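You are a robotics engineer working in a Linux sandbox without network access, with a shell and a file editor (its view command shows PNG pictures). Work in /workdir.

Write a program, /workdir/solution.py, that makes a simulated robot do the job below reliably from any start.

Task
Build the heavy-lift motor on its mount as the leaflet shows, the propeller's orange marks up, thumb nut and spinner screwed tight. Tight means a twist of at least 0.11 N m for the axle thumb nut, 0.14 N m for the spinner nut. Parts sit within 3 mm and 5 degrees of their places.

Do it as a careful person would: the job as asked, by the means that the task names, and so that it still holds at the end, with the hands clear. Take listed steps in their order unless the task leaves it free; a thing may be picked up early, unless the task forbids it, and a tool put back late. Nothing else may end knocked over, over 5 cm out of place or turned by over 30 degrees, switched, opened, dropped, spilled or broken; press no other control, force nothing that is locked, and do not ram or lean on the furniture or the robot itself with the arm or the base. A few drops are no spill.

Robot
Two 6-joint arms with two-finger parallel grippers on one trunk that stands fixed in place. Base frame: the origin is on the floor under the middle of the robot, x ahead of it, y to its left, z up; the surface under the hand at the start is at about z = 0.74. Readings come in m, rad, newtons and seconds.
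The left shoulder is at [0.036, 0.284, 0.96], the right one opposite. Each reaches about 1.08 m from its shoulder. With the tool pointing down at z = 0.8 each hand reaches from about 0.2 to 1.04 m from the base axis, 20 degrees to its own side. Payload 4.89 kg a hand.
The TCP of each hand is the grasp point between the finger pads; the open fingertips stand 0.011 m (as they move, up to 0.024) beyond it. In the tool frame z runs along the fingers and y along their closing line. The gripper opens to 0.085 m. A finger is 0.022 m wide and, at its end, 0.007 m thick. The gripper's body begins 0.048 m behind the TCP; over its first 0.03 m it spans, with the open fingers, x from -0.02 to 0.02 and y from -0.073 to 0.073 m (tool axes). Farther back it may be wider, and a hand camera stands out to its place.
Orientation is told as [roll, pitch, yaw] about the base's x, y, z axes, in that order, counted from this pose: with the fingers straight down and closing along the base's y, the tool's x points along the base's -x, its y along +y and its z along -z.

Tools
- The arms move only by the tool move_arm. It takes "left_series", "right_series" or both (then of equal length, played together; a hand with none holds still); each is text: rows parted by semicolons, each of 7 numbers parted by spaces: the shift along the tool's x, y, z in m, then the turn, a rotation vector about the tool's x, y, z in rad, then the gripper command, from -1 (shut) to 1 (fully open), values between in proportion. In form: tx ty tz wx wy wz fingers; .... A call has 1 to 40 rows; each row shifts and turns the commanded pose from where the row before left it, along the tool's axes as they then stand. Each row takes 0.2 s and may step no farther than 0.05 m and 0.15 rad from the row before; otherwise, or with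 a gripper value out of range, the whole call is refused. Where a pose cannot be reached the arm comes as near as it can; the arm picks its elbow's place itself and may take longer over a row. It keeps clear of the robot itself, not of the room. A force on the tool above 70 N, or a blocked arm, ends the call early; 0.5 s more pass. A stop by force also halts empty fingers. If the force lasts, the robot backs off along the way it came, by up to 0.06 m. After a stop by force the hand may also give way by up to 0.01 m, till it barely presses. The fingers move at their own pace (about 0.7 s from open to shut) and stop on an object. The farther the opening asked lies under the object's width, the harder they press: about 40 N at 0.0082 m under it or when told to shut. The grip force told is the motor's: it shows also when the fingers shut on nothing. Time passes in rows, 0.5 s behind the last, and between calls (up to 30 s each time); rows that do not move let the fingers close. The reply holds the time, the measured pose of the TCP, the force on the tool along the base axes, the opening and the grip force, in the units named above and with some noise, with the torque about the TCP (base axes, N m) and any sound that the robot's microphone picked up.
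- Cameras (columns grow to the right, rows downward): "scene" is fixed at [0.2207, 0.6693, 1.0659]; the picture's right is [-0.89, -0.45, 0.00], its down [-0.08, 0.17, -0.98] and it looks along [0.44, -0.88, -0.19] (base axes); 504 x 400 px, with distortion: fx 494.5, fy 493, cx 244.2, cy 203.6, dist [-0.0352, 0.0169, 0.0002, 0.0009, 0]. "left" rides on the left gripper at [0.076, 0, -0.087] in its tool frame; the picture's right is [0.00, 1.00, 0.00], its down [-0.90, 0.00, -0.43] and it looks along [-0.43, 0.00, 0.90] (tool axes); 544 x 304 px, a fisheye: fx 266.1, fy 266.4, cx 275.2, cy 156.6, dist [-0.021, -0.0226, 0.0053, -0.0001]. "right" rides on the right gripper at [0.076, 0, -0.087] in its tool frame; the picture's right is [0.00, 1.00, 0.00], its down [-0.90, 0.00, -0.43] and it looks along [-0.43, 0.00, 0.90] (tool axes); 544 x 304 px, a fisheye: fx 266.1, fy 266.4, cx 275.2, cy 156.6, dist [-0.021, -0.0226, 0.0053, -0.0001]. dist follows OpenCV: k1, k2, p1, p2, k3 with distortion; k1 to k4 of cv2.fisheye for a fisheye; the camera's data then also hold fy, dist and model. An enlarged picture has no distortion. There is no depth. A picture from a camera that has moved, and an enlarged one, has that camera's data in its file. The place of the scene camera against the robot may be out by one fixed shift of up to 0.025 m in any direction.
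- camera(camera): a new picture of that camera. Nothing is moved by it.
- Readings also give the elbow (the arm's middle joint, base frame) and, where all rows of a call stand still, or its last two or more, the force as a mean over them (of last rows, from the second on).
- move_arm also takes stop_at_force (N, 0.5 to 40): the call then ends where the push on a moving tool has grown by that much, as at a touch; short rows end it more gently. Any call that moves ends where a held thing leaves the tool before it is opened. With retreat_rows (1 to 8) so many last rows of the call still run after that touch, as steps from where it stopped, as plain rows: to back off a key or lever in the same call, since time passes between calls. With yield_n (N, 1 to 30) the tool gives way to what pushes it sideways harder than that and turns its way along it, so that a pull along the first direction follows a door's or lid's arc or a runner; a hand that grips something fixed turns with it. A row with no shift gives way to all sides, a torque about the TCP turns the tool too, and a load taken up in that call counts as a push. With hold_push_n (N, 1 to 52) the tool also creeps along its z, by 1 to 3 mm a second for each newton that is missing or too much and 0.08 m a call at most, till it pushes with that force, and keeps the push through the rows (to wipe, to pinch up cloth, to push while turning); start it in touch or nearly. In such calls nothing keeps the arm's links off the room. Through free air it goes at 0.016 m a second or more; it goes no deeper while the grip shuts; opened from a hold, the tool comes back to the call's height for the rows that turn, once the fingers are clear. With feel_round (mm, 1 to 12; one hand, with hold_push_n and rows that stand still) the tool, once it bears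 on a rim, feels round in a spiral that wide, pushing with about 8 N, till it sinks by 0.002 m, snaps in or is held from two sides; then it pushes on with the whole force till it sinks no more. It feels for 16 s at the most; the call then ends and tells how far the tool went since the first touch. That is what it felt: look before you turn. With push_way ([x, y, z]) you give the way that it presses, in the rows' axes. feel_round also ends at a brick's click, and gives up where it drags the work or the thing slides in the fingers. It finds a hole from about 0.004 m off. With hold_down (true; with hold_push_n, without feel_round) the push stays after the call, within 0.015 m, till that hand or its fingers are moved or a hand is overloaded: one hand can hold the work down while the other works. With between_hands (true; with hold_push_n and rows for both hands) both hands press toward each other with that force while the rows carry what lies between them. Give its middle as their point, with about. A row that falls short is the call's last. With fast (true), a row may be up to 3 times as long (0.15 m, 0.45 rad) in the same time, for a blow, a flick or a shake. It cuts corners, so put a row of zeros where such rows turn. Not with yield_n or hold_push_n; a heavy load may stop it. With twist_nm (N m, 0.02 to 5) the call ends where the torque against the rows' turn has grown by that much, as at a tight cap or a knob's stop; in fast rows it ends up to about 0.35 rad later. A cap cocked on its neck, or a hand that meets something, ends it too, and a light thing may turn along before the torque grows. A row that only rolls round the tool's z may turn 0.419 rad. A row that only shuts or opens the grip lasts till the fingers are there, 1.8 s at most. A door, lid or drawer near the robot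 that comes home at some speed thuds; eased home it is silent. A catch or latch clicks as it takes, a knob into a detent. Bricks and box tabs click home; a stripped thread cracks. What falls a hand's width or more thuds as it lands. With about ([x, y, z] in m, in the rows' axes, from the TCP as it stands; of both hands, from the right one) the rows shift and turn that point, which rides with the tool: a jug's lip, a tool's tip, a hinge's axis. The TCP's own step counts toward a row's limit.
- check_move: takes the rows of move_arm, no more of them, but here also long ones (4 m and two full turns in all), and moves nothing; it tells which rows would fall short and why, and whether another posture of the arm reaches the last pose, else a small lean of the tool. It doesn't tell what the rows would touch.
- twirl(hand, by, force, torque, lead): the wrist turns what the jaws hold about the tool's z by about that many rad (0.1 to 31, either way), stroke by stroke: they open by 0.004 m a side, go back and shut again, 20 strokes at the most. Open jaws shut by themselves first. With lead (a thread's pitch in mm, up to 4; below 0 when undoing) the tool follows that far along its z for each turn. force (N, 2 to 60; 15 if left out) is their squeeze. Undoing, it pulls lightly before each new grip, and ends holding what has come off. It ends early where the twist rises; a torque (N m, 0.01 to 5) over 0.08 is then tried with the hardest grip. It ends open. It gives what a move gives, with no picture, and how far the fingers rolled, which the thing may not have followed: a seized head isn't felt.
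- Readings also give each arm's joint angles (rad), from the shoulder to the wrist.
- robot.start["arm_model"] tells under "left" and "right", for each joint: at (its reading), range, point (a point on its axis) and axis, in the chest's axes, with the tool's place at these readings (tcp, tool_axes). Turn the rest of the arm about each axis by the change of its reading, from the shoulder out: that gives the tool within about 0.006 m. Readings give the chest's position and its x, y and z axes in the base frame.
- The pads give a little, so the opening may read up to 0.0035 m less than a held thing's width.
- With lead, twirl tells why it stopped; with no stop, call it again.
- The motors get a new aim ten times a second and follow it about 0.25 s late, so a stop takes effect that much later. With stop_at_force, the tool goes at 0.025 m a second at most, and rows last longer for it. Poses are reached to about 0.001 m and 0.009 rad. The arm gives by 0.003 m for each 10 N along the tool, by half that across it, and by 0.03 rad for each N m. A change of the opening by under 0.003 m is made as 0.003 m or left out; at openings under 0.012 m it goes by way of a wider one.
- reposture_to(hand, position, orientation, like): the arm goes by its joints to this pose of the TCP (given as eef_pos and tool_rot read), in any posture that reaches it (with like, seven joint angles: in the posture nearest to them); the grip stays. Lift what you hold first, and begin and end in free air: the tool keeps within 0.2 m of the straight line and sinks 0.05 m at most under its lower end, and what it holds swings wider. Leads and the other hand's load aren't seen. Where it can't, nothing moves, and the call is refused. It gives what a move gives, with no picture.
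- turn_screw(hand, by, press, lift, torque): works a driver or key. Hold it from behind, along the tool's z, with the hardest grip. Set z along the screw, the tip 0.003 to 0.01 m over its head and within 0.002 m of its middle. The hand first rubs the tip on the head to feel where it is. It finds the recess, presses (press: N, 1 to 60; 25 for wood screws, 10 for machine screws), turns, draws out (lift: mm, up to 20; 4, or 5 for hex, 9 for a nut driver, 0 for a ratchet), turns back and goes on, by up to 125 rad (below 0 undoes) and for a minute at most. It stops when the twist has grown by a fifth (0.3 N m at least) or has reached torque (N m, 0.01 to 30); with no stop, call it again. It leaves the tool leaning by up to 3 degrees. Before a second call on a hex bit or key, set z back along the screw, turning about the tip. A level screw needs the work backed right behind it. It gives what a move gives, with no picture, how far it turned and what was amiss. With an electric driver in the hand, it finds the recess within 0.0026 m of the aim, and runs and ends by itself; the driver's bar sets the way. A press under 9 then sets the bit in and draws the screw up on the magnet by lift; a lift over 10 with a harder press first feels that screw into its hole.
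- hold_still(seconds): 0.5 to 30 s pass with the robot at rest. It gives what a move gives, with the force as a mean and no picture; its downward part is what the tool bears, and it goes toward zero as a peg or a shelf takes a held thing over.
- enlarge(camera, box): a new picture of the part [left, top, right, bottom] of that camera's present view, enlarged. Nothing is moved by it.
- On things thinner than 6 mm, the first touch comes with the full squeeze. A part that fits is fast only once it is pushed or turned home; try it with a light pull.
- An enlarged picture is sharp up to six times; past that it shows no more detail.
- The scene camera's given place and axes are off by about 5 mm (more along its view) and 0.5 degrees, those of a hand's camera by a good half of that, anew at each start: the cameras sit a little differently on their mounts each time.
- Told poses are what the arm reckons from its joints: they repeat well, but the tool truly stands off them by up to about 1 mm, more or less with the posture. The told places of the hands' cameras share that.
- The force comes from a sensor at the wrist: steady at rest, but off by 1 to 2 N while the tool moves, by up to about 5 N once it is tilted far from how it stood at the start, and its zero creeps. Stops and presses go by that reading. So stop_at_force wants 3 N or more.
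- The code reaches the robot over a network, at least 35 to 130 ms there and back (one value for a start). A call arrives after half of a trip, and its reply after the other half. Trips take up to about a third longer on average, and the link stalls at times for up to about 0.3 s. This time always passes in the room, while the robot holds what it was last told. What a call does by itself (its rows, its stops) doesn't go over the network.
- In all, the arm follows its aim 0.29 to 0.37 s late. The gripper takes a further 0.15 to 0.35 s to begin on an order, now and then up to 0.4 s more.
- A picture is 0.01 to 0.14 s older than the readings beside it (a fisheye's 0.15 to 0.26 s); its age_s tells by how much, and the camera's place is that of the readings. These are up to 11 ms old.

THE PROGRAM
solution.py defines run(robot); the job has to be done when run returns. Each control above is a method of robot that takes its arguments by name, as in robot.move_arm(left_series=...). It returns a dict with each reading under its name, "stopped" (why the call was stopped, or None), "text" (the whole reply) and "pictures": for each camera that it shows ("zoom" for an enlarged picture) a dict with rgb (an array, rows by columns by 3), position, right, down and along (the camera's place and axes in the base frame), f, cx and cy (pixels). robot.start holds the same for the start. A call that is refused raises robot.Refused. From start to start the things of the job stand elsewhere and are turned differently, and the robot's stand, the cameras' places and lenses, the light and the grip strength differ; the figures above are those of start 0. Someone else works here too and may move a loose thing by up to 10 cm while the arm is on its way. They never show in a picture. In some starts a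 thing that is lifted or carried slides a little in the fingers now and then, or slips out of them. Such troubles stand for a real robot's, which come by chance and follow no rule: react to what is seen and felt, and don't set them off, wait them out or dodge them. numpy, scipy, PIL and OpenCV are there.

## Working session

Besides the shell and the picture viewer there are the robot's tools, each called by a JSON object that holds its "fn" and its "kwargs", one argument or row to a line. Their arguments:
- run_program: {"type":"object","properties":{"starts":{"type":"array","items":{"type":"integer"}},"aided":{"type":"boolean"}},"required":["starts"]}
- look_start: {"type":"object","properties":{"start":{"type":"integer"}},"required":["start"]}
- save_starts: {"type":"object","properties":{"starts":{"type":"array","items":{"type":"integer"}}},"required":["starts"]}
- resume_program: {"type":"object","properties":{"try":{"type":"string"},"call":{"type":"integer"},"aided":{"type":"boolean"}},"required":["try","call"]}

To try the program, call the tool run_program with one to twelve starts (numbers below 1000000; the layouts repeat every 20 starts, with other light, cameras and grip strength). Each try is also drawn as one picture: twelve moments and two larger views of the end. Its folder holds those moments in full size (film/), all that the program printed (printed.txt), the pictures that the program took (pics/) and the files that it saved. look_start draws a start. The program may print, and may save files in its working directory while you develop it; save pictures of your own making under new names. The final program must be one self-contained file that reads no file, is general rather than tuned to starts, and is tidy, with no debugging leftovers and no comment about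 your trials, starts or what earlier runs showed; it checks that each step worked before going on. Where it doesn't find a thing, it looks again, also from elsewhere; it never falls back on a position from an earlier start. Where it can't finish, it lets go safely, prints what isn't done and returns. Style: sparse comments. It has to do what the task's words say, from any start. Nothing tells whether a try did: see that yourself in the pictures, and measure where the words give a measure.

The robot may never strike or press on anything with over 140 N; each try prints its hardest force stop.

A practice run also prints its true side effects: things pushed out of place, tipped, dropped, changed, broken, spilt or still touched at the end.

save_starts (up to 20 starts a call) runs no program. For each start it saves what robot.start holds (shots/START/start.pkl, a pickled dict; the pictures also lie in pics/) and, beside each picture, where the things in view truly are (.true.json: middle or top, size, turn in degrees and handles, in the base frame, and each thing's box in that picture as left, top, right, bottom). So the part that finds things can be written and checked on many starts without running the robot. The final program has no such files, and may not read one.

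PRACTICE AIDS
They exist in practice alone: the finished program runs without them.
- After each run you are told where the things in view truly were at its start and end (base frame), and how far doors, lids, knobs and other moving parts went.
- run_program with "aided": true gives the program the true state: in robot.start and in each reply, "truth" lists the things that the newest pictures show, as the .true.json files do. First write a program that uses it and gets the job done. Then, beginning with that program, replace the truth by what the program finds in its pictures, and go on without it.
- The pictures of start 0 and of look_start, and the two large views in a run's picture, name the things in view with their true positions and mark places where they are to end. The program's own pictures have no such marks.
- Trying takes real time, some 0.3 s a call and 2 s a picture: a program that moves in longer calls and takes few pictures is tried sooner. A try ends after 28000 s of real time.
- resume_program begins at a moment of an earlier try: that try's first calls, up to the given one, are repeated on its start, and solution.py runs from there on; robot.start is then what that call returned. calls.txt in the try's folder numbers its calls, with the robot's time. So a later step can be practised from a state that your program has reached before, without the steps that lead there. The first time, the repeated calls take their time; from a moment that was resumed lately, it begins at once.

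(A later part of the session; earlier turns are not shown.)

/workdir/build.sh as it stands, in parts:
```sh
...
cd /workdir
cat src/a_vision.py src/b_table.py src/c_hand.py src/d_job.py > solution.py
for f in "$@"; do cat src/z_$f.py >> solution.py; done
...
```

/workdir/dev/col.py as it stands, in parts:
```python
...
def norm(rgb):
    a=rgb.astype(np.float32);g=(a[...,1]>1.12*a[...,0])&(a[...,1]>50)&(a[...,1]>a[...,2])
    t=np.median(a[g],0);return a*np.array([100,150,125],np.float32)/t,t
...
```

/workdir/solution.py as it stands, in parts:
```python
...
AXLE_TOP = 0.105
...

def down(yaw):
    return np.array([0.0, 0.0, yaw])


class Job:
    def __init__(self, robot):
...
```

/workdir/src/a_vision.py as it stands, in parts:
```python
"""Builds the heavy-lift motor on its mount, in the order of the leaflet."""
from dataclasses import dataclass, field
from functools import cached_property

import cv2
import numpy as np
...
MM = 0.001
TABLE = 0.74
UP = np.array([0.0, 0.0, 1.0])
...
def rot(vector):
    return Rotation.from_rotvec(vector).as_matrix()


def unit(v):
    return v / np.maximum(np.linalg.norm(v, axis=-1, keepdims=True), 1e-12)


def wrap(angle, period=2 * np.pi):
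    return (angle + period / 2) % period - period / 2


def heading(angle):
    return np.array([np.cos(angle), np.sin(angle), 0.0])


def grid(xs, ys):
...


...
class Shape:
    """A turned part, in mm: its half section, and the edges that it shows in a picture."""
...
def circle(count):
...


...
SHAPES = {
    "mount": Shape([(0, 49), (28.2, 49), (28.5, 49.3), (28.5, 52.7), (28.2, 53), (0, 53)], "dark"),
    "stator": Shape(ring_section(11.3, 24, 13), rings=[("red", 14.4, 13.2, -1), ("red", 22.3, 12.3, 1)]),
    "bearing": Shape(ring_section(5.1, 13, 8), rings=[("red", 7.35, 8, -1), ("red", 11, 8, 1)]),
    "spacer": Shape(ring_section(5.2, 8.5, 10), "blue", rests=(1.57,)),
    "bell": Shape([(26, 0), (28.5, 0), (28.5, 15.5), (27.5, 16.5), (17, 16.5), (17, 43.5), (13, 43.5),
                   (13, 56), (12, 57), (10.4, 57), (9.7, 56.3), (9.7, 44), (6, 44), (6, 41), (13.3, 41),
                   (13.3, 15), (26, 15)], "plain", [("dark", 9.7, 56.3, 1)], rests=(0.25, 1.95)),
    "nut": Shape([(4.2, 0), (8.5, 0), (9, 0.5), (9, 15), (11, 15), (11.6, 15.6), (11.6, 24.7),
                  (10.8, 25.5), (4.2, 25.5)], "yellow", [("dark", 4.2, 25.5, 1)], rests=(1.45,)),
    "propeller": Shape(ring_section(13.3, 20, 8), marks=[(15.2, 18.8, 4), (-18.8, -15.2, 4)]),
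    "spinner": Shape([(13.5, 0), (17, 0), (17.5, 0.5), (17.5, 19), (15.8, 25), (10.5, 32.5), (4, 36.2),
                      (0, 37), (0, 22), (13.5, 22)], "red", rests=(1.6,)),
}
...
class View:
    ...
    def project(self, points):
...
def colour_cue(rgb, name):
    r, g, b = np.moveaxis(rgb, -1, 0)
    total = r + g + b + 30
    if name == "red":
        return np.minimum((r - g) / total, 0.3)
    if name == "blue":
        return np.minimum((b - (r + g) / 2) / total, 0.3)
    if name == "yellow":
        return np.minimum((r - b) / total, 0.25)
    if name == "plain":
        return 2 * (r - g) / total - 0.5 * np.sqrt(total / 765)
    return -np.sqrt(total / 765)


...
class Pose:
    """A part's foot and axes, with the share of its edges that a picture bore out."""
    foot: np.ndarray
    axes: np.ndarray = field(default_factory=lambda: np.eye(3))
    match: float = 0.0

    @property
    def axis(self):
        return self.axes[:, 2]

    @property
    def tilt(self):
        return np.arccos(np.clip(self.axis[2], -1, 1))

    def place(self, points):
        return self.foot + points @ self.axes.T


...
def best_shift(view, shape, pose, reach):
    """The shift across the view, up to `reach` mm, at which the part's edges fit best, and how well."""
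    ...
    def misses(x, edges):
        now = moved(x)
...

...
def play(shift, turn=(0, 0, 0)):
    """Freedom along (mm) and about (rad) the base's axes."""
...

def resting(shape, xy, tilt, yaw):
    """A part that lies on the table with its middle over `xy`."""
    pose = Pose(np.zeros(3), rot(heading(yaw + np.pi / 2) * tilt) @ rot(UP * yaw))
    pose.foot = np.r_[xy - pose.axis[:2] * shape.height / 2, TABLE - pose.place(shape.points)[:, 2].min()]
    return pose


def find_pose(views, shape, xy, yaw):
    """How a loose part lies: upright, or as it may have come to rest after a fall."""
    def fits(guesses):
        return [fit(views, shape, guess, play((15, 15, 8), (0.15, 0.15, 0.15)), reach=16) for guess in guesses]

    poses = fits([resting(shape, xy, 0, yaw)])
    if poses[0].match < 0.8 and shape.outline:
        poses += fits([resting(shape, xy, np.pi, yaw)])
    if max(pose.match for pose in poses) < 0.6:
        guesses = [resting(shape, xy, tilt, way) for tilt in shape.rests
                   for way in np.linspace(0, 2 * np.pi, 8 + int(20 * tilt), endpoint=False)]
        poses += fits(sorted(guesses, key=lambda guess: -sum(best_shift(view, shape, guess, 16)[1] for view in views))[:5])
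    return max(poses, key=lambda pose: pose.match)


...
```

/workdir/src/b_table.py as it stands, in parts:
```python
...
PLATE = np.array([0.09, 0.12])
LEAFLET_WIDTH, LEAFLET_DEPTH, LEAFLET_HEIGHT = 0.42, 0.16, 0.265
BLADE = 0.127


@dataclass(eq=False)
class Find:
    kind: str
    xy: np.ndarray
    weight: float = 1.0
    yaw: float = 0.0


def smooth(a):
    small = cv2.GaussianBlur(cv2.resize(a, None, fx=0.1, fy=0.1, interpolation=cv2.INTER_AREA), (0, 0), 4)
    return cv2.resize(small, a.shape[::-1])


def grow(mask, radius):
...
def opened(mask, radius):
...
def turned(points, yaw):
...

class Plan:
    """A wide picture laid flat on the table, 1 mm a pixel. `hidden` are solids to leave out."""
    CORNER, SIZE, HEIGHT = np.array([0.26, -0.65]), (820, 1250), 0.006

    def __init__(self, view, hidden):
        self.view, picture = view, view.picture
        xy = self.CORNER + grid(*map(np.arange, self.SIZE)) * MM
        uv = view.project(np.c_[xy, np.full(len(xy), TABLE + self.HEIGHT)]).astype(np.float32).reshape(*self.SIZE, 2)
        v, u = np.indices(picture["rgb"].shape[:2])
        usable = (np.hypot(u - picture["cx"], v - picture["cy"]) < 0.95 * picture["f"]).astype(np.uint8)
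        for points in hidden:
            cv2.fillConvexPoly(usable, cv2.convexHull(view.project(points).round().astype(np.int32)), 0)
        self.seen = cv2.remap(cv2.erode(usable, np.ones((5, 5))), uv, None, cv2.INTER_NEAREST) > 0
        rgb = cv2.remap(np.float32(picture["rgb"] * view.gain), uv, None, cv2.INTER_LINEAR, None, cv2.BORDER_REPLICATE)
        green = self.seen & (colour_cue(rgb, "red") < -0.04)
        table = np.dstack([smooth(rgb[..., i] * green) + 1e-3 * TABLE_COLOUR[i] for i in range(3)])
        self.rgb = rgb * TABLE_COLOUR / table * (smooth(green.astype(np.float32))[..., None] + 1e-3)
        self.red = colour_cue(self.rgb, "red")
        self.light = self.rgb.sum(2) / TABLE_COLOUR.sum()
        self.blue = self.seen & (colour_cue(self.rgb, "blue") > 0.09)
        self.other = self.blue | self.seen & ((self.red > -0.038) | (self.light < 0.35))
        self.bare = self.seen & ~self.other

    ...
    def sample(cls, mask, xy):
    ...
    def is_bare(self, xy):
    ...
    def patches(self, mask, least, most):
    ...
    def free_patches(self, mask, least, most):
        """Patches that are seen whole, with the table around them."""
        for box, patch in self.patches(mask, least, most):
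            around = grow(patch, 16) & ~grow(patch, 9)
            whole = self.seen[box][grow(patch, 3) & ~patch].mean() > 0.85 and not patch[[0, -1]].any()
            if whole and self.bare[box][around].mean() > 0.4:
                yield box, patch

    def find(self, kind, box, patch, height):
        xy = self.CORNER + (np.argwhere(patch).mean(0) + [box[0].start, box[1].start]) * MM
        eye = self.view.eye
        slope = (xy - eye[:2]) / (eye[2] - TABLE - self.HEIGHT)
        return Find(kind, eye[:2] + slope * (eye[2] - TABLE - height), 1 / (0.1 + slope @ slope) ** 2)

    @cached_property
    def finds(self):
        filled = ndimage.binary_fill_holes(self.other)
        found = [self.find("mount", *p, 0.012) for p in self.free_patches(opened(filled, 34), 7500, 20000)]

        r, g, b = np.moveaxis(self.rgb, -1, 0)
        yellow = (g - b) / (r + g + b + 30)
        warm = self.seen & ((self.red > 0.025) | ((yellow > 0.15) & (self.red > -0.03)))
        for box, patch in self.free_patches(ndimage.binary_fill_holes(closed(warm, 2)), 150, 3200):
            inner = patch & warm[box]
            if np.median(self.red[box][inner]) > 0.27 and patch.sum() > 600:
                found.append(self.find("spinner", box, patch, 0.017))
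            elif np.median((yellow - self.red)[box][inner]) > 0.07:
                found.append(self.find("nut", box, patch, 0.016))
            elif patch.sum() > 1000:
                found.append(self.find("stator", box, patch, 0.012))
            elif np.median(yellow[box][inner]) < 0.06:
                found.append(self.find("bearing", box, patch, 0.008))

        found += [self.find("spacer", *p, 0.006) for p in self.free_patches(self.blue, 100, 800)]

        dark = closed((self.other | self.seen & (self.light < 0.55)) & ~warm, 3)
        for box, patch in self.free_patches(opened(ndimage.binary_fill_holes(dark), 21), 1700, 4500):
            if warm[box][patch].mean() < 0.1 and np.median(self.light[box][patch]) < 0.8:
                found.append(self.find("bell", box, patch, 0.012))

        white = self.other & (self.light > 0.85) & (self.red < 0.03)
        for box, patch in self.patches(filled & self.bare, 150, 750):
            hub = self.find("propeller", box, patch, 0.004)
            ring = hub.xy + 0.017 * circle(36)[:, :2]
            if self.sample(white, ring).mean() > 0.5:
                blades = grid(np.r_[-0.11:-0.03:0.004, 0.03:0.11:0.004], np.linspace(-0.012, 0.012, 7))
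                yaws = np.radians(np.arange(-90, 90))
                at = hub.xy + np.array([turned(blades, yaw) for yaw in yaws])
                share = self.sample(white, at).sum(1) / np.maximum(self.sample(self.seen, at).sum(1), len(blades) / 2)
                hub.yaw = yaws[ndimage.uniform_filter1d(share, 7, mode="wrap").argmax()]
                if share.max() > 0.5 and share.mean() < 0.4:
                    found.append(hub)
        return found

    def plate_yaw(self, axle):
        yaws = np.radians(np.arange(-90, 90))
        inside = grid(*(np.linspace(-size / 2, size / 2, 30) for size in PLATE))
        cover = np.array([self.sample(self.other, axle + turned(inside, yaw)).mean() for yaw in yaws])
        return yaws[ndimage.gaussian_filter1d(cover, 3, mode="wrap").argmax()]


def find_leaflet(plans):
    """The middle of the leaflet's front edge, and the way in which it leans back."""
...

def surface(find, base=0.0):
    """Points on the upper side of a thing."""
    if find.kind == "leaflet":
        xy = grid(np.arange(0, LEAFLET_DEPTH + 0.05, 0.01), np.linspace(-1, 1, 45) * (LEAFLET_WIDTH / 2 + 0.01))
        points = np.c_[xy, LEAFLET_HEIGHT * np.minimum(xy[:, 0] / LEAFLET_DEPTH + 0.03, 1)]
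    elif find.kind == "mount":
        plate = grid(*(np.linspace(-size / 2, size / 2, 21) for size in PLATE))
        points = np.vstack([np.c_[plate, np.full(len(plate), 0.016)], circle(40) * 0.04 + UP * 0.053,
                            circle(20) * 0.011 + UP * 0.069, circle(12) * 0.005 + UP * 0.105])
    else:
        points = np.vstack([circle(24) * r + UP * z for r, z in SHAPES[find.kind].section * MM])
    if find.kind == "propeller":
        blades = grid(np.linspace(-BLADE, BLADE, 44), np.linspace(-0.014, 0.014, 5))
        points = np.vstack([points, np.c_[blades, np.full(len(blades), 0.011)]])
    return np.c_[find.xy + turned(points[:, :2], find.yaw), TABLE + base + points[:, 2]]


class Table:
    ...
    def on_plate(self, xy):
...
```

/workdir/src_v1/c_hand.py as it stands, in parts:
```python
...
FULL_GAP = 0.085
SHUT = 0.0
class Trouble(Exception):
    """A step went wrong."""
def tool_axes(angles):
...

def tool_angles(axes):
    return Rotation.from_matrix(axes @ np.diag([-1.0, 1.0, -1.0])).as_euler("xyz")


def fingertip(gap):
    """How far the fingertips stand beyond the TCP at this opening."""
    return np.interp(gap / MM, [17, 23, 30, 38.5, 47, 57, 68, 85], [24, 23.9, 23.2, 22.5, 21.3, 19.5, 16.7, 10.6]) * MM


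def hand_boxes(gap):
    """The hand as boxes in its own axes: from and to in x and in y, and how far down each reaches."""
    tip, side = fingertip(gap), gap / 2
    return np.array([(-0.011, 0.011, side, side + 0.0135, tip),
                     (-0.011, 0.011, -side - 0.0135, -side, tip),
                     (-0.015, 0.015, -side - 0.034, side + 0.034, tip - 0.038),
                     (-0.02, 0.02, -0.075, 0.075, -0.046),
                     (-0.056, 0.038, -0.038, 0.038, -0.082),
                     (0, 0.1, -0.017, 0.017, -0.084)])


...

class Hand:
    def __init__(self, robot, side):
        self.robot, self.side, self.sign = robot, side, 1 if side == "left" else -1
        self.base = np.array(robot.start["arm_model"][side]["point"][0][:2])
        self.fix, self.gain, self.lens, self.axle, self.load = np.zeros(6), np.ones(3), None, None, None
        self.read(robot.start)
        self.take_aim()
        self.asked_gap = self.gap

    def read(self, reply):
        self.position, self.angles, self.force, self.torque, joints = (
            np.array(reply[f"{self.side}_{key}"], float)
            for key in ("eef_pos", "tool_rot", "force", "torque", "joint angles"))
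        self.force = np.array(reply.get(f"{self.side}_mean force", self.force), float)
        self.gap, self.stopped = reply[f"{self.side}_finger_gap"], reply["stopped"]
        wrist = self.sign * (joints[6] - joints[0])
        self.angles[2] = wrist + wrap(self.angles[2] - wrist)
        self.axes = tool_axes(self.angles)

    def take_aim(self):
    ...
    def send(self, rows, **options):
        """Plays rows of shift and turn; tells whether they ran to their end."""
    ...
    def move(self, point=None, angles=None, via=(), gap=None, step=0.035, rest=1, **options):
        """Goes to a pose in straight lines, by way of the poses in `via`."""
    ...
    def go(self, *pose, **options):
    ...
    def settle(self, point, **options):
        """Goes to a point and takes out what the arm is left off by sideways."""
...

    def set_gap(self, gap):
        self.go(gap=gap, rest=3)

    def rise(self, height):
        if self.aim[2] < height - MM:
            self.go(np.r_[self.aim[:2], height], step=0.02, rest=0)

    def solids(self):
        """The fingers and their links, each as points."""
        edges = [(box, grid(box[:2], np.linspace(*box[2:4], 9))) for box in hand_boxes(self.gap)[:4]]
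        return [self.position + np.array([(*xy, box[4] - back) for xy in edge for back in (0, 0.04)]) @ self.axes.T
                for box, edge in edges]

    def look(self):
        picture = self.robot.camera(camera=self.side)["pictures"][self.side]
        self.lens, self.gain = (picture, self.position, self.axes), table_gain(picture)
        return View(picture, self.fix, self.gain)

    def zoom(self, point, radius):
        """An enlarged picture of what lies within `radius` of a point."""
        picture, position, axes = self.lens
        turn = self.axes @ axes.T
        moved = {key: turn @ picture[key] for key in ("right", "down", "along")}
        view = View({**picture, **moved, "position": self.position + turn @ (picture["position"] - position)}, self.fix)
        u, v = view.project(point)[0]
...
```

View /workdir/dev/v.png

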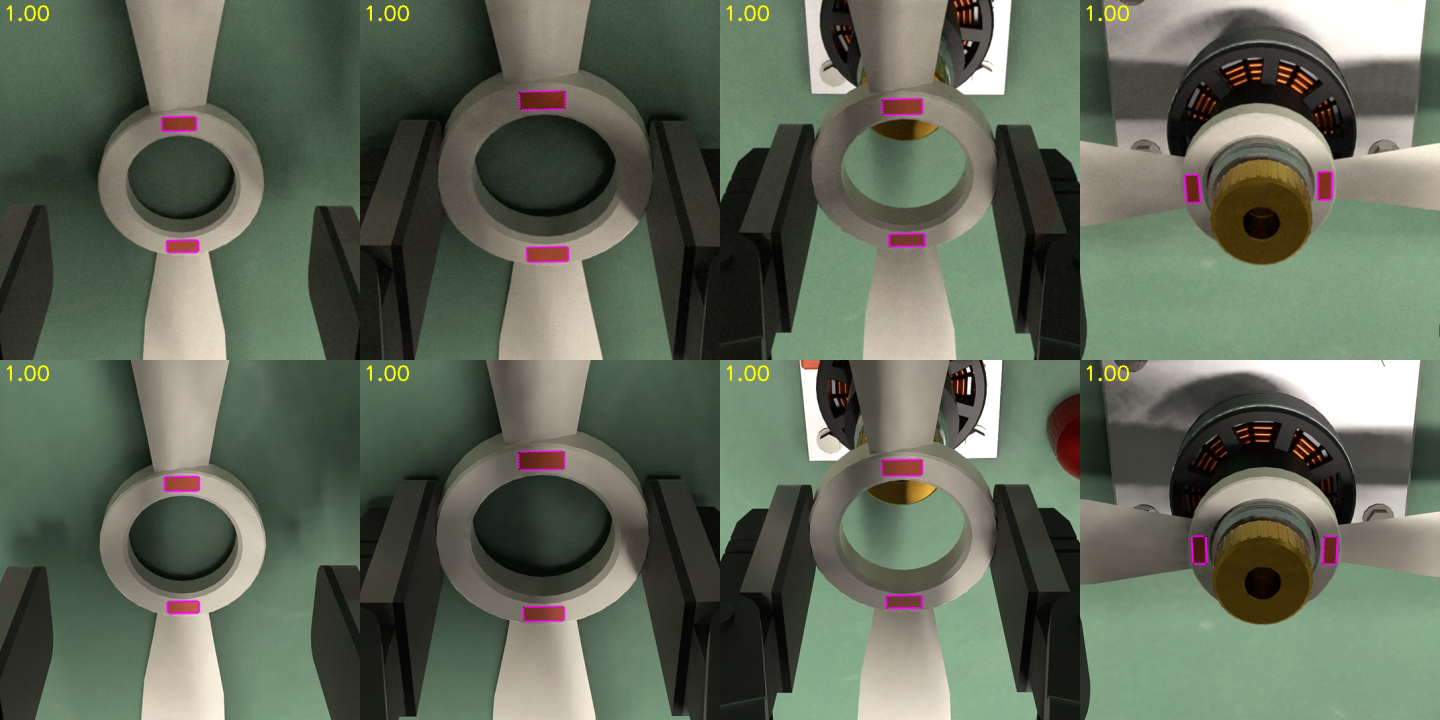

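```bash
cd /workdir; python3 - <<'E'
s=open('src/a_vision.py').read()
a=s.index('    "bell": Shape(');b=s.index('    "nut": Shape(')
s=s[:a]+'''    "bell": Shape([(26, 0), (28.4, 0), (28.4, 17), (27.4, 18), (16.8, 18), (16.8, 43.5), (13, 43.5),
                   (13, 56), (12, 57), (10.4, 57), (9.7, 56.3), (9.7, 44), (6, 44), (6, 41), (13.3, 41),
                   (13.3, 15), (26, 15)], "dark", [("dark", 9.7, 56.3, 1)], rests=(0.25, 1.95)),
'''+s[b:]
s=s.replace('''    if name == "plain":
        return 2 * (r - g) / total - 0.5 * np.sqrt(total / 765)
''','')
s=s.replace('''def resting(shape, xy, tilt, yaw):
    """A part that lies on the table with its middle over `xy`."""
    pose = Pose(np.zeros(3), rot(heading(yaw + np.pi / 2) * tilt) @ rot(UP * yaw))
    pose.foot = np.r_[xy - pose.axis[:2] * shape.height / 2, TABLE - pose.place(shape.points)[:, 2].min()]
    return pose


def find_pose(views, shape, xy, yaw):
    """How a loose part lies: upright, or as it may have come to rest after a fall."""
    def fits(guesses):
        return [fit(views, shape, guess, play((15, 15, 8), (0.15, 0.15, 0.15)), reach=16) for guess in guesses]

    poses = fits([resting(shape, xy, 0, yaw)])
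    if poses[0].match < 0.8 and shape.outline:
        poses += fits([resting(shape, xy, np.pi, yaw)])
    if max(pose.match for pose in poses) < 0.6:
        guesses = [resting(shape, xy, tilt, way) for tilt in shape.rests
                   for way in np.linspace(0, 2 * np.pi, 8 + int(20 * tilt), endpoint=False)]
        poses += fits(sorted(guesses, key=lambda guess: -sum(best_shift(view, shape, guess, 16)[1] for view in views))[:5])
    return max(poses, key=lambda pose: pose.match)
''','''def find_pose(views, shape, spot, yaw):
    """How a loose part lies on a spot: upright, or as it may have come to rest after a fall."""
    def resting(tilt, way=0.0):
        pose = Pose(np.zeros(3), rot(heading(way) * tilt) @ rot(UP * yaw))
        pose.foot = spot - np.r_[pose.axis[:2] * shape.height / 2, pose.place(shape.points)[:, 2].min()]
        return pose

    def fitted(guess):
        return fit(views, shape, guess, play((15, 15, 8), (0.15, 0.15, 0.15)), reach=16)

    poses = [fitted(resting(0))]
    if poses[0].match < 0.7:
        guesses = [resting(tilt, way) for tilt in shape.rests
                   for way in np.linspace(0, 2 * np.pi, 1 + int(30 * np.sin(tilt)), endpoint=False)]
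        guesses.sort(key=lambda guess: -sum(best_shift(view, shape, guess, 16)[1] for view in views))
        poses += map(fitted, guesses[:6])
    return max(poses, key=lambda pose: pose.match)
''')
s=s.replace('rests=(1.45,))','rests=(0.35, 1.45, 3.14))').replace('rests=(1.57,))','rests=(0.45, 1.57))').replace('rests=(1.6,))','rests=(0.3, 1.6))')
s=s.replace('from dataclasses import dataclass, field\nfrom functools import cached_property\n','from dataclasses import dataclass, field\nfrom functools import cached_property, partial\nfrom itertools import product\n')
s=s.replace('''    def place(self, points):
        return self.foot + points @ self.axes.T
''','''    @property
    def yaw(self):
        return np.arctan2(self.axes[1, 0], self.axes[0, 0])

    def place(self, points):
        return self.foot + points @ self.axes.T
''')
open('src/a_vision.py','w').write(s)

s=open('src/b_table.py').read()
s=s.replace('''@dataclass(eq=False)
class Find:
    kind: str
    xy: np.ndarray
    weight: float = 1.0
    yaw: float = 0.0
''','''@dataclass(eq=False)
class Find:
    kind: str
    xy: np.ndarray
    weight: float = 1.0
    yaw: float = 0.0
    base: float = 0.0  # of its foot over the table
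    misses: list = field(default_factory=list)  # the hand's angles at each failed try to take it

    @property
    def foot(self):
        return np.r_[self.xy, TABLE + self.base]
''')
s=s.replace('''class Plan:
    """A wide picture laid flat on the table, 1 mm a pixel. `hidden` are solids to leave out."""
    CORNER, SIZE, HEIGHT = np.array([0.26, -0.65]), (820, 1250), 0.006

    def __init__(self, view, hidden):
        self.view, picture = view, view.picture
        xy = self.CORNER + grid(*map(np.arange, self.SIZE)) * MM
        uv = view.project(np.c_[xy, np.full(len(xy), TABLE + self.HEIGHT)]).astype(np.float32).reshape(*self.SIZE, 2)
''','''def on_plate(xy, mount, margin=0.0):
    return (abs(turned(xy - mount.xy, -mount.yaw)) < PLATE / 2 + margin).all(-1)


class Plan:
    """A wide picture laid flat, 1 mm a pixel, less the `hidden` solids. A mount's plate counts as table."""
    CORNER, SIZE = np.array([0.26, -0.65]), (820, 1250)

    def __init__(self, view, hidden, mount=None, height=0.006):
        self.view, self.height, picture = view, height, view.picture
        xy = self.CORNER + grid(*map(np.arange, self.SIZE)) * MM
        uv = view.project(np.c_[xy, np.full(len(xy), TABLE + height)]).astype(np.float32).reshape(*self.SIZE, 2)
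''')
s=s.replace('''        self.other = self.blue | self.seen & ((self.red > -0.038) | (self.light < 0.35))
''','''        plate = on_plate(xy, mount, 0.007).reshape(self.SIZE) if mount else False
        self.other = self.blue | self.seen & ((self.red > np.where(plate, 0.04, -0.038)) | (self.light < 0.35))
''')
s=s.replace('TABLE - self.HEIGHT','TABLE - self.height')
s=s.replace('''        """Patches that are seen whole, with the table around them."""
        for box, patch in self.patches(mask, least, most):
            around = grow(patch, 16) & ~grow(patch, 9)
            whole = self.seen[box][grow(patch, 3) & ~patch].mean() > 0.85 and not patch[[0, -1]].any()
            if whole and self.bare[box][around].mean() > 0.4:
                yield box, patch
''','''        """Patches that are seen nearly whole, with the table around them."""
        for box, patch in self.patches(mask, least, most):
            around = grow(patch, 16) & ~grow(patch, 9) & self.seen[box]
            if self.share_seen(box, patch) > 0.6 and not patch[[0, -1]].any() and self.bare[box][around].mean() > 0.4:
                yield box, patch

    def share_seen(self, box, patch):
        return self.seen[box][grow(patch, 3) & ~patch].mean()
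''')
s=s.replace('''        return Find(kind, eye[:2] + slope * (eye[2] - TABLE - height), 1 / (0.1 + slope @ slope) ** 2)
''','''        weight = self.share_seen(box, patch) ** 12 / (0.1 + slope @ slope) ** 2
        return Find(kind, eye[:2] + slope * (eye[2] - TABLE - height), weight)
''')
s=s.replace('''        warm = self.seen & ((self.red > 0.025) | ((yellow > 0.15) & (self.red > -0.03)))
''','''        warm = self.other & (self.red > 0.025) | self.seen & (yellow > 0.15) & (self.red > -0.03)
''')
s=s.replace('opened(ndimage.binary_fill_holes(dark), 21), 1700, 4500)','opened(ndimage.binary_fill_holes(dark), 16), 1400, 4500)')
a=s.index('            if self.sample(white, ring).mean() > 0.5:');b=s.index('    def plate_yaw')
s=s[:a]+'''            hub.yaw = self.blade_yaw(white, hub.xy, 0.03) if self.sample(white, ring).mean() > 0.5 else None
            if hub.yaw is not None:
                found.append(hub)
        return found

    def blade_yaw(self, mask, hub, root):
        """The way in which blades point from a hub, judged beyond the radius `root`; None without blades."""
        span = np.arange(root, 0.115, 0.003)
        blades = grid(np.r_[-span, span], np.linspace(-0.012, 0.012, 9))
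        yaws = np.radians(np.arange(-90, 90))
        at = hub + np.array([turned(blades, yaw) for yaw in yaws])
        share = self.sample(mask, at).sum(1) / np.maximum(self.sample(self.seen, at).sum(1), len(blades) / 2)
        if share.max() > max(0.5, share.mean() + 0.3):
            return yaws[ndimage.gaussian_filter1d(share, 3, mode="wrap").argmax()]
        return None

'''+s[b:]
a=s.index('def surface(')
s=s[:a]+'''def slab(xs, ys, height):
    xy = grid(*(np.linspace(*span, int(np.ptp(span) / 0.006) + 2) for span in (xs, ys)))
    return np.c_[xy, np.full(len(xy), height)]


def column(radius, *heights):
    return np.vstack([circle(24) * radius + UP * z for z in heights])


def solids(find):
    """A thing as convex pieces, each of points on its surface."""
    if find.kind == "leaflet":
        xy = grid(np.arange(0, LEAFLET_DEPTH + 0.05, 0.01), np.linspace(-1, 1, 45) * (LEAFLET_WIDTH / 2 + 0.01))
        pieces = [np.c_[xy, LEAFLET_HEIGHT * np.minimum(xy[:, 0] / LEAFLET_DEPTH + 0.03, 1)]]
    elif find.kind == "plate":
        pieces = [slab(*np.outer(PLATE, (-0.5, 0.5)), 0.008)]
    elif find.kind == "mount":
        plug = np.vstack([slab((0.019, 0.047), (-0.012, 0.012), z) for z in (0.012, 0.03, 0.05)])
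        pieces = [column(0.019, 0.008, 0.02, 0.035, 0.049), column(0.0285, 0.049, 0.053), column(0.011, 0.053, 0.069),
                  column(0.005, 0.069, 0.087, AXLE_TOP), plug]
        pieces += [column(0.0065, 0.008, 0.016) + (x, y, 0) for x, y in product((-0.033, 0.033), (-0.048, 0.048))]
    else:
        pieces = [body(find.kind)]
    return [find.foot + points @ rot(UP * find.yaw).T for points in pieces]


def body(kind):
    blades = [slab((-BLADE, BLADE), (-0.014, 0.014), z) for z in (0.001, 0.01) if kind == "propeller"]
    return np.vstack([SHAPES[kind].points, *blades])


class Table:
    """What is known to stand on the table."""

    def __init__(self):
        self.mount, self.leaflet, self.measured = None, None, False
        self.loose, self.built = [], {}
        self.ground = np.zeros(Plan.SIZE, bool)

    def note(self, plans):
        self.ground |= np.any([plan.bare for plan in plans], 0)
        self.loose = [find for find in self.loose if not any(plan.is_bare(find.xy) for plan in plans)]
        for find in self.loose:
            find.weight = min(find.weight, 10)
        for new in sorted((find for plan in plans for find in plan.finds), key=lambda find: -find.weight):
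            if new.kind == "mount" or not self.measured and on_plate(new.xy, self.mount, 0.01):
                continue
            near = [find for find in self.loose if np.linalg.norm(find.xy - new.xy) < 0.018 + SHAPES[new.kind].radius]
            old = [find for find in near if find.kind == new.kind and not find.base]
            if not old:
                self.loose.append(new)
            elif new.weight > old[0].weight:
                old[0].xy, old[0].yaw, old[0].weight = new.xy, new.yaw, new.weight

    def best(self, kind):
        finds = [find for find in self.loose if find.kind == kind]
        return min(finds, key=lambda find: (len(find.misses), -find.weight), default=None)

    def forget(self, find):
        """Strikes out a thing, and whatever it was mistaken for."""
        self.loose = [other for other in self.loose if np.linalg.norm(other.xy - find.xy) > SHAPES[find.kind].radius]

    def top(self):
        return max([AXLE_TOP] + [find.base + SHAPES[find.kind].height for find in self.built.values()])

    def stack(self):
        return [piece for find in (self.mount, *self.built.values()) if find for piece in solids(find)]

    def obstacles(self, but=None):
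        things = [find for find in self.loose
                  if not but or np.linalg.norm(find.xy - but.xy) > SHAPES[but.kind].radius]
        things += [self.leaflet, self.mount and Find("plate", self.mount.xy, yaw=self.mount.yaw)]
        return np.vstack([np.empty((0, 3)), *self.stack(), *(piece for find in things if find for piece in solids(find))])
'''
s=s.replace('BLADE = 0.127\n','BLADE = 0.127\nAXLE_TOP = 0.105\n')
open('src/b_table.py','w').write(s)

s=open('src/c_hand.py').read()
a=s.index('def tool_angles');b=s.index('def fingertip')
s=s[:a]+'''def down(yaw):
    return np.array([0.0, 0.0, yaw])


'''+s[b:]
a=s.index('def hand_boxes');b=s.index('class Hand:')
s=s[:a]+'''def hand_boxes(gap, pitch=0.0):
    """The hand as boxes in its own axes: from and to in x and in y, and how far forward each reaches."""
    tip, side = fingertip(gap), gap / 2
    wrist = [(-0.09, 0.09, -0.17, 0.17, -0.18)] if abs(pitch) > 0.6 else []
    return np.array([(-0.011, 0.011, side, side + 0.0135, tip),
                     (-0.011, 0.011, -side - 0.0135, -side, tip),
                     (-0.015, 0.015, -side - 0.034, side + 0.034, tip - 0.038),
                     (-0.02, 0.02, -0.075, 0.075, -0.046),
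                     (-0.056, 0.038, -0.038, 0.038, -0.082),
                     (0, 0.1, -0.017, 0.017, -0.084), *wrist])


def box_corners(boxes):
    return np.array([(x, y, box[4]) for box in boxes for x in box[:2] for y in box[2:4]])


def box_gaps(points, boxes, position, angles):
    """How far each point lies beside each box, and how far ahead of it."""
    x, y, z = ((points - position) @ tool_axes(angles)).T[..., None]
    return np.hypot(x - x.clip(boxes[:, 0], boxes[:, 1]), y - y.clip(boxes[:, 2], boxes[:, 3])), z - boxes[:, 4]


def room(points, boxes, position, angles):
    """How near the boxes come to any point, in this pose or on their way to it along the tool."""
    beside, ahead = box_gaps(points, boxes, position, angles)
    return np.hypot(beside, ahead.clip(min=0)).min(initial=1)


def lowest(points, boxes, xy, yaw):
    """The height under which a hand that points down would come near something here."""
    beside, ahead = box_gaps(points, boxes, np.r_[xy, 0], down(yaw))
    return np.max(-ahead, where=beside < 0.012, initial=TABLE + boxes[:, 4].max()) + 0.022


'''+s[b:]
s=s.replace('''        self.position, self.angles, self.force, self.torque, joints = (
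            np.array(reply[f"{self.side}_{key}"], float)
            for key in ("eef_pos", "tool_rot", "force", "torque", "joint angles"))
        self.force = np.array(reply.get(f"{self.side}_mean force", self.force), float)
        self.gap, self.stopped = reply[f"{self.side}_finger_gap"], reply["stopped"]
''','''        self.position, self.angles, self.torque, self.gap, self.squeeze, joints = (
            np.array(reply[f"{self.side}_{key}"], float)
            for key in ("eef_pos", "tool_rot", "torque", "finger_gap", "grip_force", "joint angles"))
        self.stopped = reply["stopped"]
''')
a=s.index('    def set_gap');b=s.index('    def solids')
s=s[:a]+'''    def set_gap(self, gap):
        self.go(gap=gap, rest=3)

    def holds(self, width):
        return self.squeeze > 4 and abs(self.gap - width) < 0.0037

    def release(self):
        self.load = None
        if self.gap < FULL_GAP - 0.003:
            self.move(gap=min(self.gap + 0.014, FULL_GAP), rest=3)

    def boxes(self, gap=0.0, pitch=0.0):
        boxes = hand_boxes(max(self.gap, gap), pitch)
        if self.load:
            low, high = self.load.points.min(0), self.load.points.max(0)
            boxes = np.vstack([boxes, (low[0], high[0], low[1], high[1], high[2])])
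        return boxes

    def twirl(self, **options):
        self.read(self.robot.twirl(hand=self.side, **options))
        self.take_aim()
        self.asked_gap = self.gap

'''+s[b:]
open('src/c_hand.py','w').write(s)
E
cat > src/d_job.py <<'E'


# ---------------------------------------------------------------- the job

@dataclass
class Step:
    name: str
    kind: str
    width: float  # of the part, where the fingers hold it
    waist: float  # the height of that place over its foot
    depth: float  # how far the fingertips reach past that place
    seat: float  # the height of its foot over the table, when it is home
    lead: float = 0.0  # mm a turn
    twist: float = 0.0  # N m that count as tight

    @property
    def shape(self):
        return SHAPES[self.kind]

    @property
    def hang(self):
        """How far its foot lies under the TCP."""
        return fingertip(self.width) + self.waist - self.depth


STEPS = [
    Step("stator", "stator", 0.048, 0.007, 0.005, 0.053),
    Step("lower bearing", "bearing", 0.026, 0.004, 0.003, 0.068),
    Step("spacer", "spacer", 0.017, 0.005, 0.004, 0.076),
    Step("upper bearing", "bearing", 0.026, 0.004, 0.003, 0.086),
    Step("rotor bell", "bell", 0.034, 0.034, 0.010, 0.0535),
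    Step("thumb nut", "nut", 0.023, 0.020, 0.004, 0.098, 1.25, 0.11),
    PROPELLER := Step("propeller", "propeller", 0.040, 0.004, 0.003, 0.097),
    Step("spinner", "spinner", 0.035, 0.012, 0.006, 0.105, 1.5, 0.14),
]
SPARE, PINCH = 0.011, 0.004  # the opening over a part's width to pass it, and under it to hold it
PITCHES = -0.65, 1.1  # how far the hand can lean next to the table
HIGH = 1.06
SURVEY = [((0.40, 0.14), (0.40, -0.24)), ((0.56, 0.30), (0.56, -0.40)), ((0.72, 0.14), (0.72, -0.22))]
WIDER_SURVEY = [((0.32, 0.36), (0.32, -0.42)), ((0.56, 0.10), (0.56, -0.22)), ((0.78, 0.36), (0.78, -0.44))]


@dataclass
class Grip:
    position: np.ndarray
    angles: np.ndarray
    pitch: float  # of the hand, to set the part down upright
    direct: bool  # whether the part can go on the axle as it is held
    cost: float


class Load:
    """A part in the fingers, with its pose in the tool's axes."""

    def __init__(self, hand, step, pose, grip):
        self.step, self.grip = step, grip
        self.pose = Pose((pose.foot - hand.position) @ hand.axes, hand.axes.T @ pose.axes)
        self.points = self.pose.place(body(step.kind))

    def carried_by(self, hand):
        return Pose(hand.position + hand.axes @ self.pose.foot, hand.axes @ self.pose.axes)


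def grips(hand, step, pose, points, misses):
    """Ways to take a part that lies among `points`; those of failed tries cost more."""
    waist = pose.place(UP * step.waist)
    bottom = pose.place(step.shape.points)[:, 2].min()
    points = points[(points[:, 2] > bottom + 1.5 * MM) & (np.linalg.norm(points - waist, axis=1) < 0.3)]
    line = pose.axes[:, 0] if step is PROPELLER else pose.axis
    facing = np.arctan2(*(waist[:2] - hand.base)[::-1])
    yaws = facing + wrap(np.arctan2(line[1], line[0]) + np.radians(np.arange(0, 360, 10)) - facing).clip(-2.9, 2.9)
    asides = (0, 0.007, -0.007) if np.sin(pose.tilt) < 0.55 else (0,)
    wanted = step.depth + 0.002 * np.sin(pose.tilt)
    topple = np.arctan2(step.shape.radius, step.shape.height * 0.7)
    for yaw, lean, aside in product(yaws, (0, 0.25, -0.25, 0.5, -0.5), asides):
        angles = np.array([0, lean, yaw])
        x, y, z = tool_axes(angles).T
        skew = max(abs(y @ pose.axis), abs(y @ line))
        depth = min(wanted, (waist[2] + aside * x[2] - 0.011 * abs(x[2]) - bottom - 0.8 * MM) / -z[2])
        if skew > 0.3 or depth < 0.5 * MM:
            continue
        position = waist + (depth - fingertip(step.width)) * z + aside * x
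        wrist = position - 0.3 * z
        reached = hand.ceiling(wrist[:2]) > wrist[2] - 0.22
        pitch = wrap(lean - np.arctan2(pose.axis @ heading(yaw), pose.axis[2]))
        direct = not (lean or aside or pose.tilt or pose.foot[2] - TABLE)
        clear = min(room(points, hand_boxes(step.width + SPARE), position, angles), 0.02)
        cost = (30 / (1 + clear / MM) + 0.7 * abs(yaw) + 6 * (not direct) + 4 * abs(lean) + 300 * abs(aside)
                + 15 * abs(pitch - np.clip(pitch, *PITCHES)) / topple + 30 * skew + 2 * (wanted - depth) / MM
                + 100 * (not reached) + 5 * sum(abs(angles - miss).max() < 0.24 + 0.3 * (lean == miss[1]) for miss in misses))
        yield Grip(position, angles, np.clip(pitch, *PITCHES), direct, cost)


class Job:
    def __init__(self, robot):
        self.robot, self.table = robot, Table()
        self.hands = [Hand(robot, "left"), Hand(robot, "right")]
        self.working = self.hands[0]
        self.done = []

    # Getting about

    def other(self, hand):
        return self.hands[hand is self.hands[0]]

    def straighten(self, hand):
        """Draws a leaning hand back and points it down."""
        if abs(hand.angles[1]) > 0.05:
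            back, yaw = hand.aim - 0.07 * hand.axes[:, 2], hand.aim_angles[2]
            above = np.r_[back[:2], max(back[2], lowest(self.table.obstacles(), hand.boxes(), back[:2], yaw))]
            hand.go(above, down(yaw), via=[(back, hand.aim_angles), (above, hand.aim_angles)], step=0.02)

    def travel(self, hand, goal, angles, gap=None):
        """Takes the hand to a pose, over or round what stands in the way."""
        self.straighten(hand)
        points, boxes = self.table.obstacles(), hand.boxes(gap or 0)
        start, end = np.r_[hand.aim, hand.aim_angles[2]], np.r_[goal, angles[2]]
        back = min(start[0], end[0], self.table.mount.xy[0] if self.table.mount else 1)
        ways = []
        for knots in ([start, end], [start, np.r_[back, start[1:]], np.r_[back, end[1:]], end]):
            legs = [np.linspace(a, b, int(max(np.hypot(*(b - a)[:2]) / 0.025, abs(b - a)[3] / 0.13)) + 2)[1:]
                    for a, b in zip(knots, knots[1:])]
            way = np.vstack([start, *legs])
            floor = np.array([lowest(points, boxes, p[:2], p[3]) for p in way])
            ceiling = np.array([hand.ceiling(p[:2]) for p in way])
            way[:, 2] = np.maximum(way[:, 2], floor.max()).clip(max=ceiling)
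            ways.append((np.max(floor - ceiling).clip(min=0) * 100 + way[:, 2].mean() + 0.01 * len(knots), way))
        way = min(ways, key=lambda way: way[0])[1]
        hand.go(way[0, :3], step=0.02, rest=0)
        hand.go(goal, angles, via=[(p[:3], down(p[3])) for p in way] + [(way[-1, :3], angles)], gap=gap)

    def hover(self, hand, xy, height, yaw):
        """Takes the open hand over a place, or as near to that as it gets."""
        points, boxes, place = self.table.obstacles(), hand_boxes(FULL_GAP), np.array(xy)
        for _ in range(40):
            if lowest(points, boxes, place, yaw) > height:
                place[0] -= 0.01
            elif hand.ceiling(place) < height:
                place += 0.01 * unit(hand.base - place)
        self.travel(hand, np.r_[place, height], down(yaw), FULL_GAP)

    def park(self, hand):
        place = np.array([0.42, 0.55 * hand.sign, HIGH])
        if np.linalg.norm(hand.aim - place) > 0.02:
            self.travel(hand, place, down(0), None if hand.load else FULL_GAP)

    def call_up(self, hand):
        self.park(self.other(hand))
        self.working = hand
        return hand

    def call_to(self, xy):
        return self.call_up(min(self.hands, key=lambda hand: np.linalg.norm(xy - hand.base)))

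    # Looking

    def plan(self, hand):
        if self.table.measured:
            return Plan(hand.look(), hand.solids() + self.table.stack(), self.table.mount)
        return Plan(hand.look(), hand.solids())

    def survey(self, places):
        plans = []
        for hand in self.hands:
            self.travel(hand, np.r_[hand.aim[:2].clip(max=(0.6, 1)), HIGH], down(0), FULL_GAP)
        for pair in places:
            outward_first = sorted(zip(self.hands, pair), key=lambda go: go[0].sign * (go[0].aim[1] - go[1][1]))
            for hand, xy in outward_first:
                hand.go(np.r_[xy, HIGH], down(0))
                plans.append(self.plan(hand))
        mounts = [find for plan in plans for find in plan.finds if find.kind == "mount"]
        self.table.mount = self.table.mount or max(mounts, key=lambda find: find.weight, default=None)
        self.table.leaflet = self.table.leaflet or find_leaflet(plans)
        if self.table.mount:
            self.table.note(plans)

    def look_over(self, hand, xy, yaw=0.0):
        self.hover(hand, xy, 0.97, yaw)
        plan = self.plan(hand)
        self.table.note([plan])
        return plan

    def look_round_mount(self):
        hand = self.call_to(self.table.mount.xy)
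        for yaw in (-2.3, -0.8, 0.8, 2.3):
            self.look_over(hand, hand.axle - 0.02 * heading(yaw)[:2], yaw)

    def search(self, step):
        """The likeliest place of a part; where none is promising, it looks again."""
        for look in (self.look_round_mount, partial(self.survey, SURVEY), partial(self.survey, WIDER_SURVEY)):
            find = self.table.best(step.kind)
            if find and len(find.misses) < 3:
                return find
            look()
        if not self.table.best(step.kind):
            raise Trouble(f"the {step.name} was not found")
        return self.table.best(step.kind)

    def two_views(self, hand, find, yaw, margin):
        shape, views = SHAPES[find.kind], []
        for turn in sorted((yaw - 0.6, yaw + 0.6), key=lambda turn: abs(turn - hand.aim_angles[2])):
            self.hover(hand, find.xy, 0.92, turn)
            views.append(hand.zoom(find.foot + UP * shape.height / 2, max(shape.radius, shape.height * 0.6) + margin))
        return views

    def locate(self, hand, find):
        """The pose of a loose part, or None where it isn't seen."""
        shape, inward = SHAPES[find.kind], self.table.mount.xy - find.xy
        yaw = np.arctan2(inward[1], inward[0]) if 0.02 < np.linalg.norm(inward) < 0.1 else 0.0
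        yaw = np.clip(wrap(yaw + (0, 1.2, -1.2)[len(find.misses) % 3]), -2.0, 2.0)
        views = self.two_views(hand, find, yaw, 0.025)
        pose = find_pose(views, shape, find.foot, find.yaw)
        if pose.match < 0.4:
            return None
        find.xy = pose.place(UP * shape.height / 2)[:2]
        if pose.tilt < 0.1 and abs(pose.foot[2] - TABLE) < 0.003:
            return Pose(np.r_[find.xy, TABLE], rot(UP * pose.yaw))
        return pose

    def calibrate(self, hand):
        mount = self.table.mount
        for yaws in ((0.0, 1.4, -1.4), (0.3, -1.1, 1.7)):
            pictures = []
            self.travel(hand, np.r_[mount.xy, min(0.97, hand.ceiling(mount.xy))], down(yaws[0]), FULL_GAP)
            hand.look()
            for height, turns in ((hand.aim[2], yaws), (0.89, yaws[::-1])):
                for yaw in turns:
                    hand.go(np.r_[mount.xy, height], down(yaw), rest=2)
                    pictures.append(hand.zoom(np.r_[mount.xy, TABLE + 0.051], 0.05).picture)
            result = calibrate(pictures, mount.xy)
            if result:
                hand.fix, hand.axle = result
                mount.xy = hand.axle
                return
        raise Trouble("the mount could not be measured")

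    # Taking a part

    def grasp(self, hand, step, pose, grip):
        shape, way = step.shape, tool_axes(grip.angles)[:, 2]
        back = way * (pose.place(shape.points)[:, 2].max() + 0.045 - grip.position[2]) / way[2]
        self.travel(hand, grip.position + back, grip.angles, step.width + SPARE)
        if grip.direct:
            view = hand.zoom(pose.place(UP * shape.height / 2), shape.radius + 0.02)
            pose = fit([view], shape, pose, play((4, 4, 0), (0, 0, 0.05)), reach=6)
            if pose.match < 0.4:
                return False
            grip.position[:2] = pose.foot[:2]
        hand.settle(grip.position + back)
        if not hand.move(grip.position, step=0.005, stop_at_force=6):
            short = (grip.position - hand.position) @ way
            if short > step.depth + 0.001:
                return False
            hand.go(hand.aim - 0.0015 * way)
            grip.direct &= short < 0.002
        hand.set_gap(step.width - PINCH)
        held = hand.holds(step.width)
        if held and grip.direct:
            view = hand.zoom(pose.place(UP * shape.height / 2), shape.radius + 0.012)
            pose = fit([view], shape, pose, play((2, 2, 0), (0, 0, 0.05)), reach=4)
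            held = pose.match > 0.25 and np.linalg.norm(pose.foot[:2] - hand.position[:2]) < 0.003
        if held:
            hand.load = Load(hand, step, pose, grip)
        else:
            hand.set_gap(step.width + SPARE)
        return held

    def set_down(self, hand):
        """Stands the held part on a free spot of the table."""
        load, points = hand.load, self.table.obstacles()
        boxes, places = hand.boxes(hand.gap + 0.02, load.grip.pitch), []
        reach = np.vstack([load.points, box_corners(hand_boxes(hand.gap))])
        for xy, way in product(grid(np.arange(0.44, 0.7, 0.04), hand.sign * np.arange(0, 0.38, 0.04)), (1.8, 2.4)):
            angles = np.array([0, load.grip.pitch, hand.sign * (way - np.pi * (load.grip.pitch < 0.1))])
            position = np.r_[xy, TABLE - (reach @ tool_axes(angles)[2]).min()]
            ground = Plan.sample(self.table.ground, xy + circle(24)[:, :2] * 0.08).mean()
            score = min(room(points, boxes, position, angles), 0.08) + 0.1 * ground
            places.append((score - 0.03 * np.linalg.norm(xy - hand.aim[:2]), position, angles))
        _, position, angles = max(places, key=lambda place: place[0])
        self.travel(hand, position + 0.025 * UP, angles)
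        if not hand.move(position - 0.002 * UP, step=0.002, stop_at_force=5):
            hand.go(hand.aim + MM * UP)
        pose = load.carried_by(hand)
        self.table.loose.append(Find(load.step.kind, pose.place(UP * load.step.shape.height / 2)[:2], 5, pose.yaw))
        hand.release()
        self.straighten(hand)

    def fetch(self, step):
        """Returns a hand that holds the part upright; one that lies or is hemmed in is first stood in the open."""
        for _ in range(10):
            find = self.search(step)
            self.swing_blades_off(find)
            hand = self.call_to(find.xy)
            self.look_over(hand, find.xy)
            if find not in self.table.loose:
                continue
            pose = self.locate(hand, find)
            ways = grips(hand, step, pose, self.table.obstacles(but=find), find.misses) if pose else []
            grip = min(ways, key=lambda grip: grip.cost, default=None)
            note("grip", step.name, pose and (pose.foot, round(pose.tilt, 2)), grip and (grip.angles, round(grip.pitch, 2), grip.direct, round(grip.cost, 1)))
            if not grip or not self.grasp(hand, step, pose, grip):
                find.misses.append(grip.angles if grip else np.full(3, np.inf))
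                continue
            self.table.forget(find)
            if grip.direct:
                return hand
            self.set_down(hand)
        raise Trouble(f"the {step.name} could not be taken up")

    # Putting it on

    def has_slid(self, hand):
        shape, pose = hand.load.step.shape, hand.load.carried_by(hand)
        view = hand.zoom(pose.place(UP * shape.height / 2), shape.radius + 0.016)
        seen = fit([view], shape, pose, np.c_[view.axes[:, :2].T * 0.003, np.zeros((2, 3))], reach=7)
        return seen.match < 0.2 or np.linalg.norm(seen.foot - pose.foot) > 1.4 * MM

    def lower(self, hand, step, wary):
        """Threads the held part on the axle until it bears, and lets go of it."""
        top = TABLE + self.table.top()
        turn = wrap(self.table.mount.yaw + np.pi / 2 - hand.load.carried_by(hand).yaw, np.pi)
        yaw = hand.aim_angles[2] + turn if step is PROPELLER else 0.0
        self.travel(hand, np.r_[hand.axle, top + 0.022 + step.hang], down(wrap(yaw)))
        if wary and self.has_slid(hand):
            raise Trouble(f"the {step.name} has slid in the fingers")
        offset = hand.position - hand.load.carried_by(hand).foot
        hand.settle(np.r_[hand.axle, top + 0.007] + offset, step=0.01)
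        for aside in (np.zeros(3), *circle(6) * 0.0012, *circle(6) * 0.0022):
            if aside.any():
                hand.go(np.r_[hand.axle, hand.aim[2] - offset[2] + 0.003] + offset + aside, step=0.002)
            hand.move(np.r_[hand.aim[:2], TABLE + step.seat - 0.004 + offset[2]], step=0.002,
                      stop_at_force=4 if step.lead else 6)
            over = hand.position[2] - offset[2] - TABLE - step.seat
            note("lowered", step.name, round(over / MM, 1))
            if over < (0.014 if step.lead else 0.007) or not hand.holds(step.width):
                hand.release()
                return
        raise Trouble(f"the {step.name} catches on the axle")

    def is_on(self, step):
        """Looks whether a part is on the axle: home, or on its thread."""
        hand = self.working
        part = self.table.built[step.name] = Find(step.kind, hand.axle, base=step.seat + 0.003 * bool(step.lead))
        if step is PROPELLER:
            part.yaw = self.blade_yaw(hand) or 0.0
        views = self.two_views(hand, part, 0.0, 0.022)
        pose = fit(views, step.shape, Pose(part.foot, rot(UP * part.yaw)), play((2, 2, 5), (0.03, 0.03, 0.1)), reach=5)
        over = pose.foot[2] - TABLE - step.seat
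        upright = pose.match > 0.45 and pose.tilt < 0.08 and np.linalg.norm(pose.foot[:2] - hand.axle) < 0.002
        note("is_on", step.name, "match %.2f tilt %.3f over %.1f" % (pose.match, pose.tilt, over / MM), (pose.foot[:2] - hand.axle) / MM)
        if upright and -0.0025 < over < (0.009 if step.lead else 0.0025):
            part.base = step.seat + over * bool(step.lead)
            return True
        del self.table.built[step.name]
        pose = find_pose(views, step.shape, part.foot + 0.008 * UP, part.yaw)
        bottom = pose.place(step.shape.points)[:, 2].min() - TABLE
        note("astray", step.name, "match %.2f tilt %.3f bottom %.1f" % (pose.match, pose.tilt, bottom / MM), (pose.foot[:2] - hand.axle) / MM)
        if pose.match > 0.5 and bottom > step.seat - 0.004:
            self.table.loose.append(Find(step.kind, pose.place(UP * step.shape.height / 2)[:2], 10, pose.yaw, bottom))
        return False

    def take_hold(self, hand, step, yaw):
        """Grips a part that is on the axle."""
        self.travel(hand, np.r_[hand.axle, TABLE + self.table.top() + 0.035], down(yaw), step.width + SPARE)
        hand.settle(np.r_[hand.axle, hand.aim[2]])
        hand.go(np.r_[hand.aim[:2], TABLE + self.table.built[step.name].base + step.hang], step=0.005, stop_at_force=6)
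        hand.set_gap(step.width - PINCH)
        if not hand.holds(step.width):
            raise Trouble(f"the fingers missed the {step.name} on the axle")

    # The propeller's blades

    def blade_yaw(self, hand):
        self.hover(hand, hand.axle, 0.97, 0.0)
        plan = Plan(hand.look(), hand.solids(), height=PROPELLER.seat + PROPELLER.waist)
        return plan.blade_yaw(plan.other, hand.axle, 0.07)

    def turn_blades(self, goal, leeway):
        hand, propeller = self.call_up(self.working), self.table.built[PROPELLER.name]
        for _ in range(4):
            yaw = self.blade_yaw(hand)
            note("blades", yaw, goal)
            if yaw is None:
                break
            propeller.yaw, turn = yaw, wrap(goal - yaw, np.pi)
            if abs(turn) < leeway:
                return
            self.take_hold(hand, PROPELLER, wrap(yaw + turn / 2, np.pi) - turn / 2)
            hand.go(angles=hand.aim_angles + down(turn), rest=3)
            hand.release()
            propeller.yaw = goal
        raise Trouble("the propeller could not be turned")

    def swing_blades_off(self, find):
        propeller = self.table.built.get(PROPELLER.name)
        if propeller and not find.base:
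            along, across = abs(turned(find.xy - propeller.xy, -propeller.yaw))
            if along < BLADE + 0.04 and across < min(0.06 + 0.03 * len(find.misses), along):
                self.turn_blades(np.arctan2(*(find.xy - propeller.xy)[::-1]) + np.pi / 2, 0.3)

    # Screwing

    def hold_bell(self, hand):
        """Grips the bell's rim from the side, under the blades, so that it can't spin."""
        angles = np.array([0, -1.1, 0])
        way = tool_axes(angles)[:, 2]
        position = np.r_[hand.axle, TABLE + 0.065] - 0.008 * way
        self.park(self.other(hand))
        self.travel(hand, position - 0.07 * way, angles, FULL_GAP)
        hand.go(position, step=0.005, stop_at_force=8)
        hand.set_gap(SHUT)
        if not hand.holds(2 * SHAPES["bell"].radius):
            raise Trouble("the fingers missed the rotor bell")

    def screw(self, step):
        hand = self.working
        if step.kind == "spinner":
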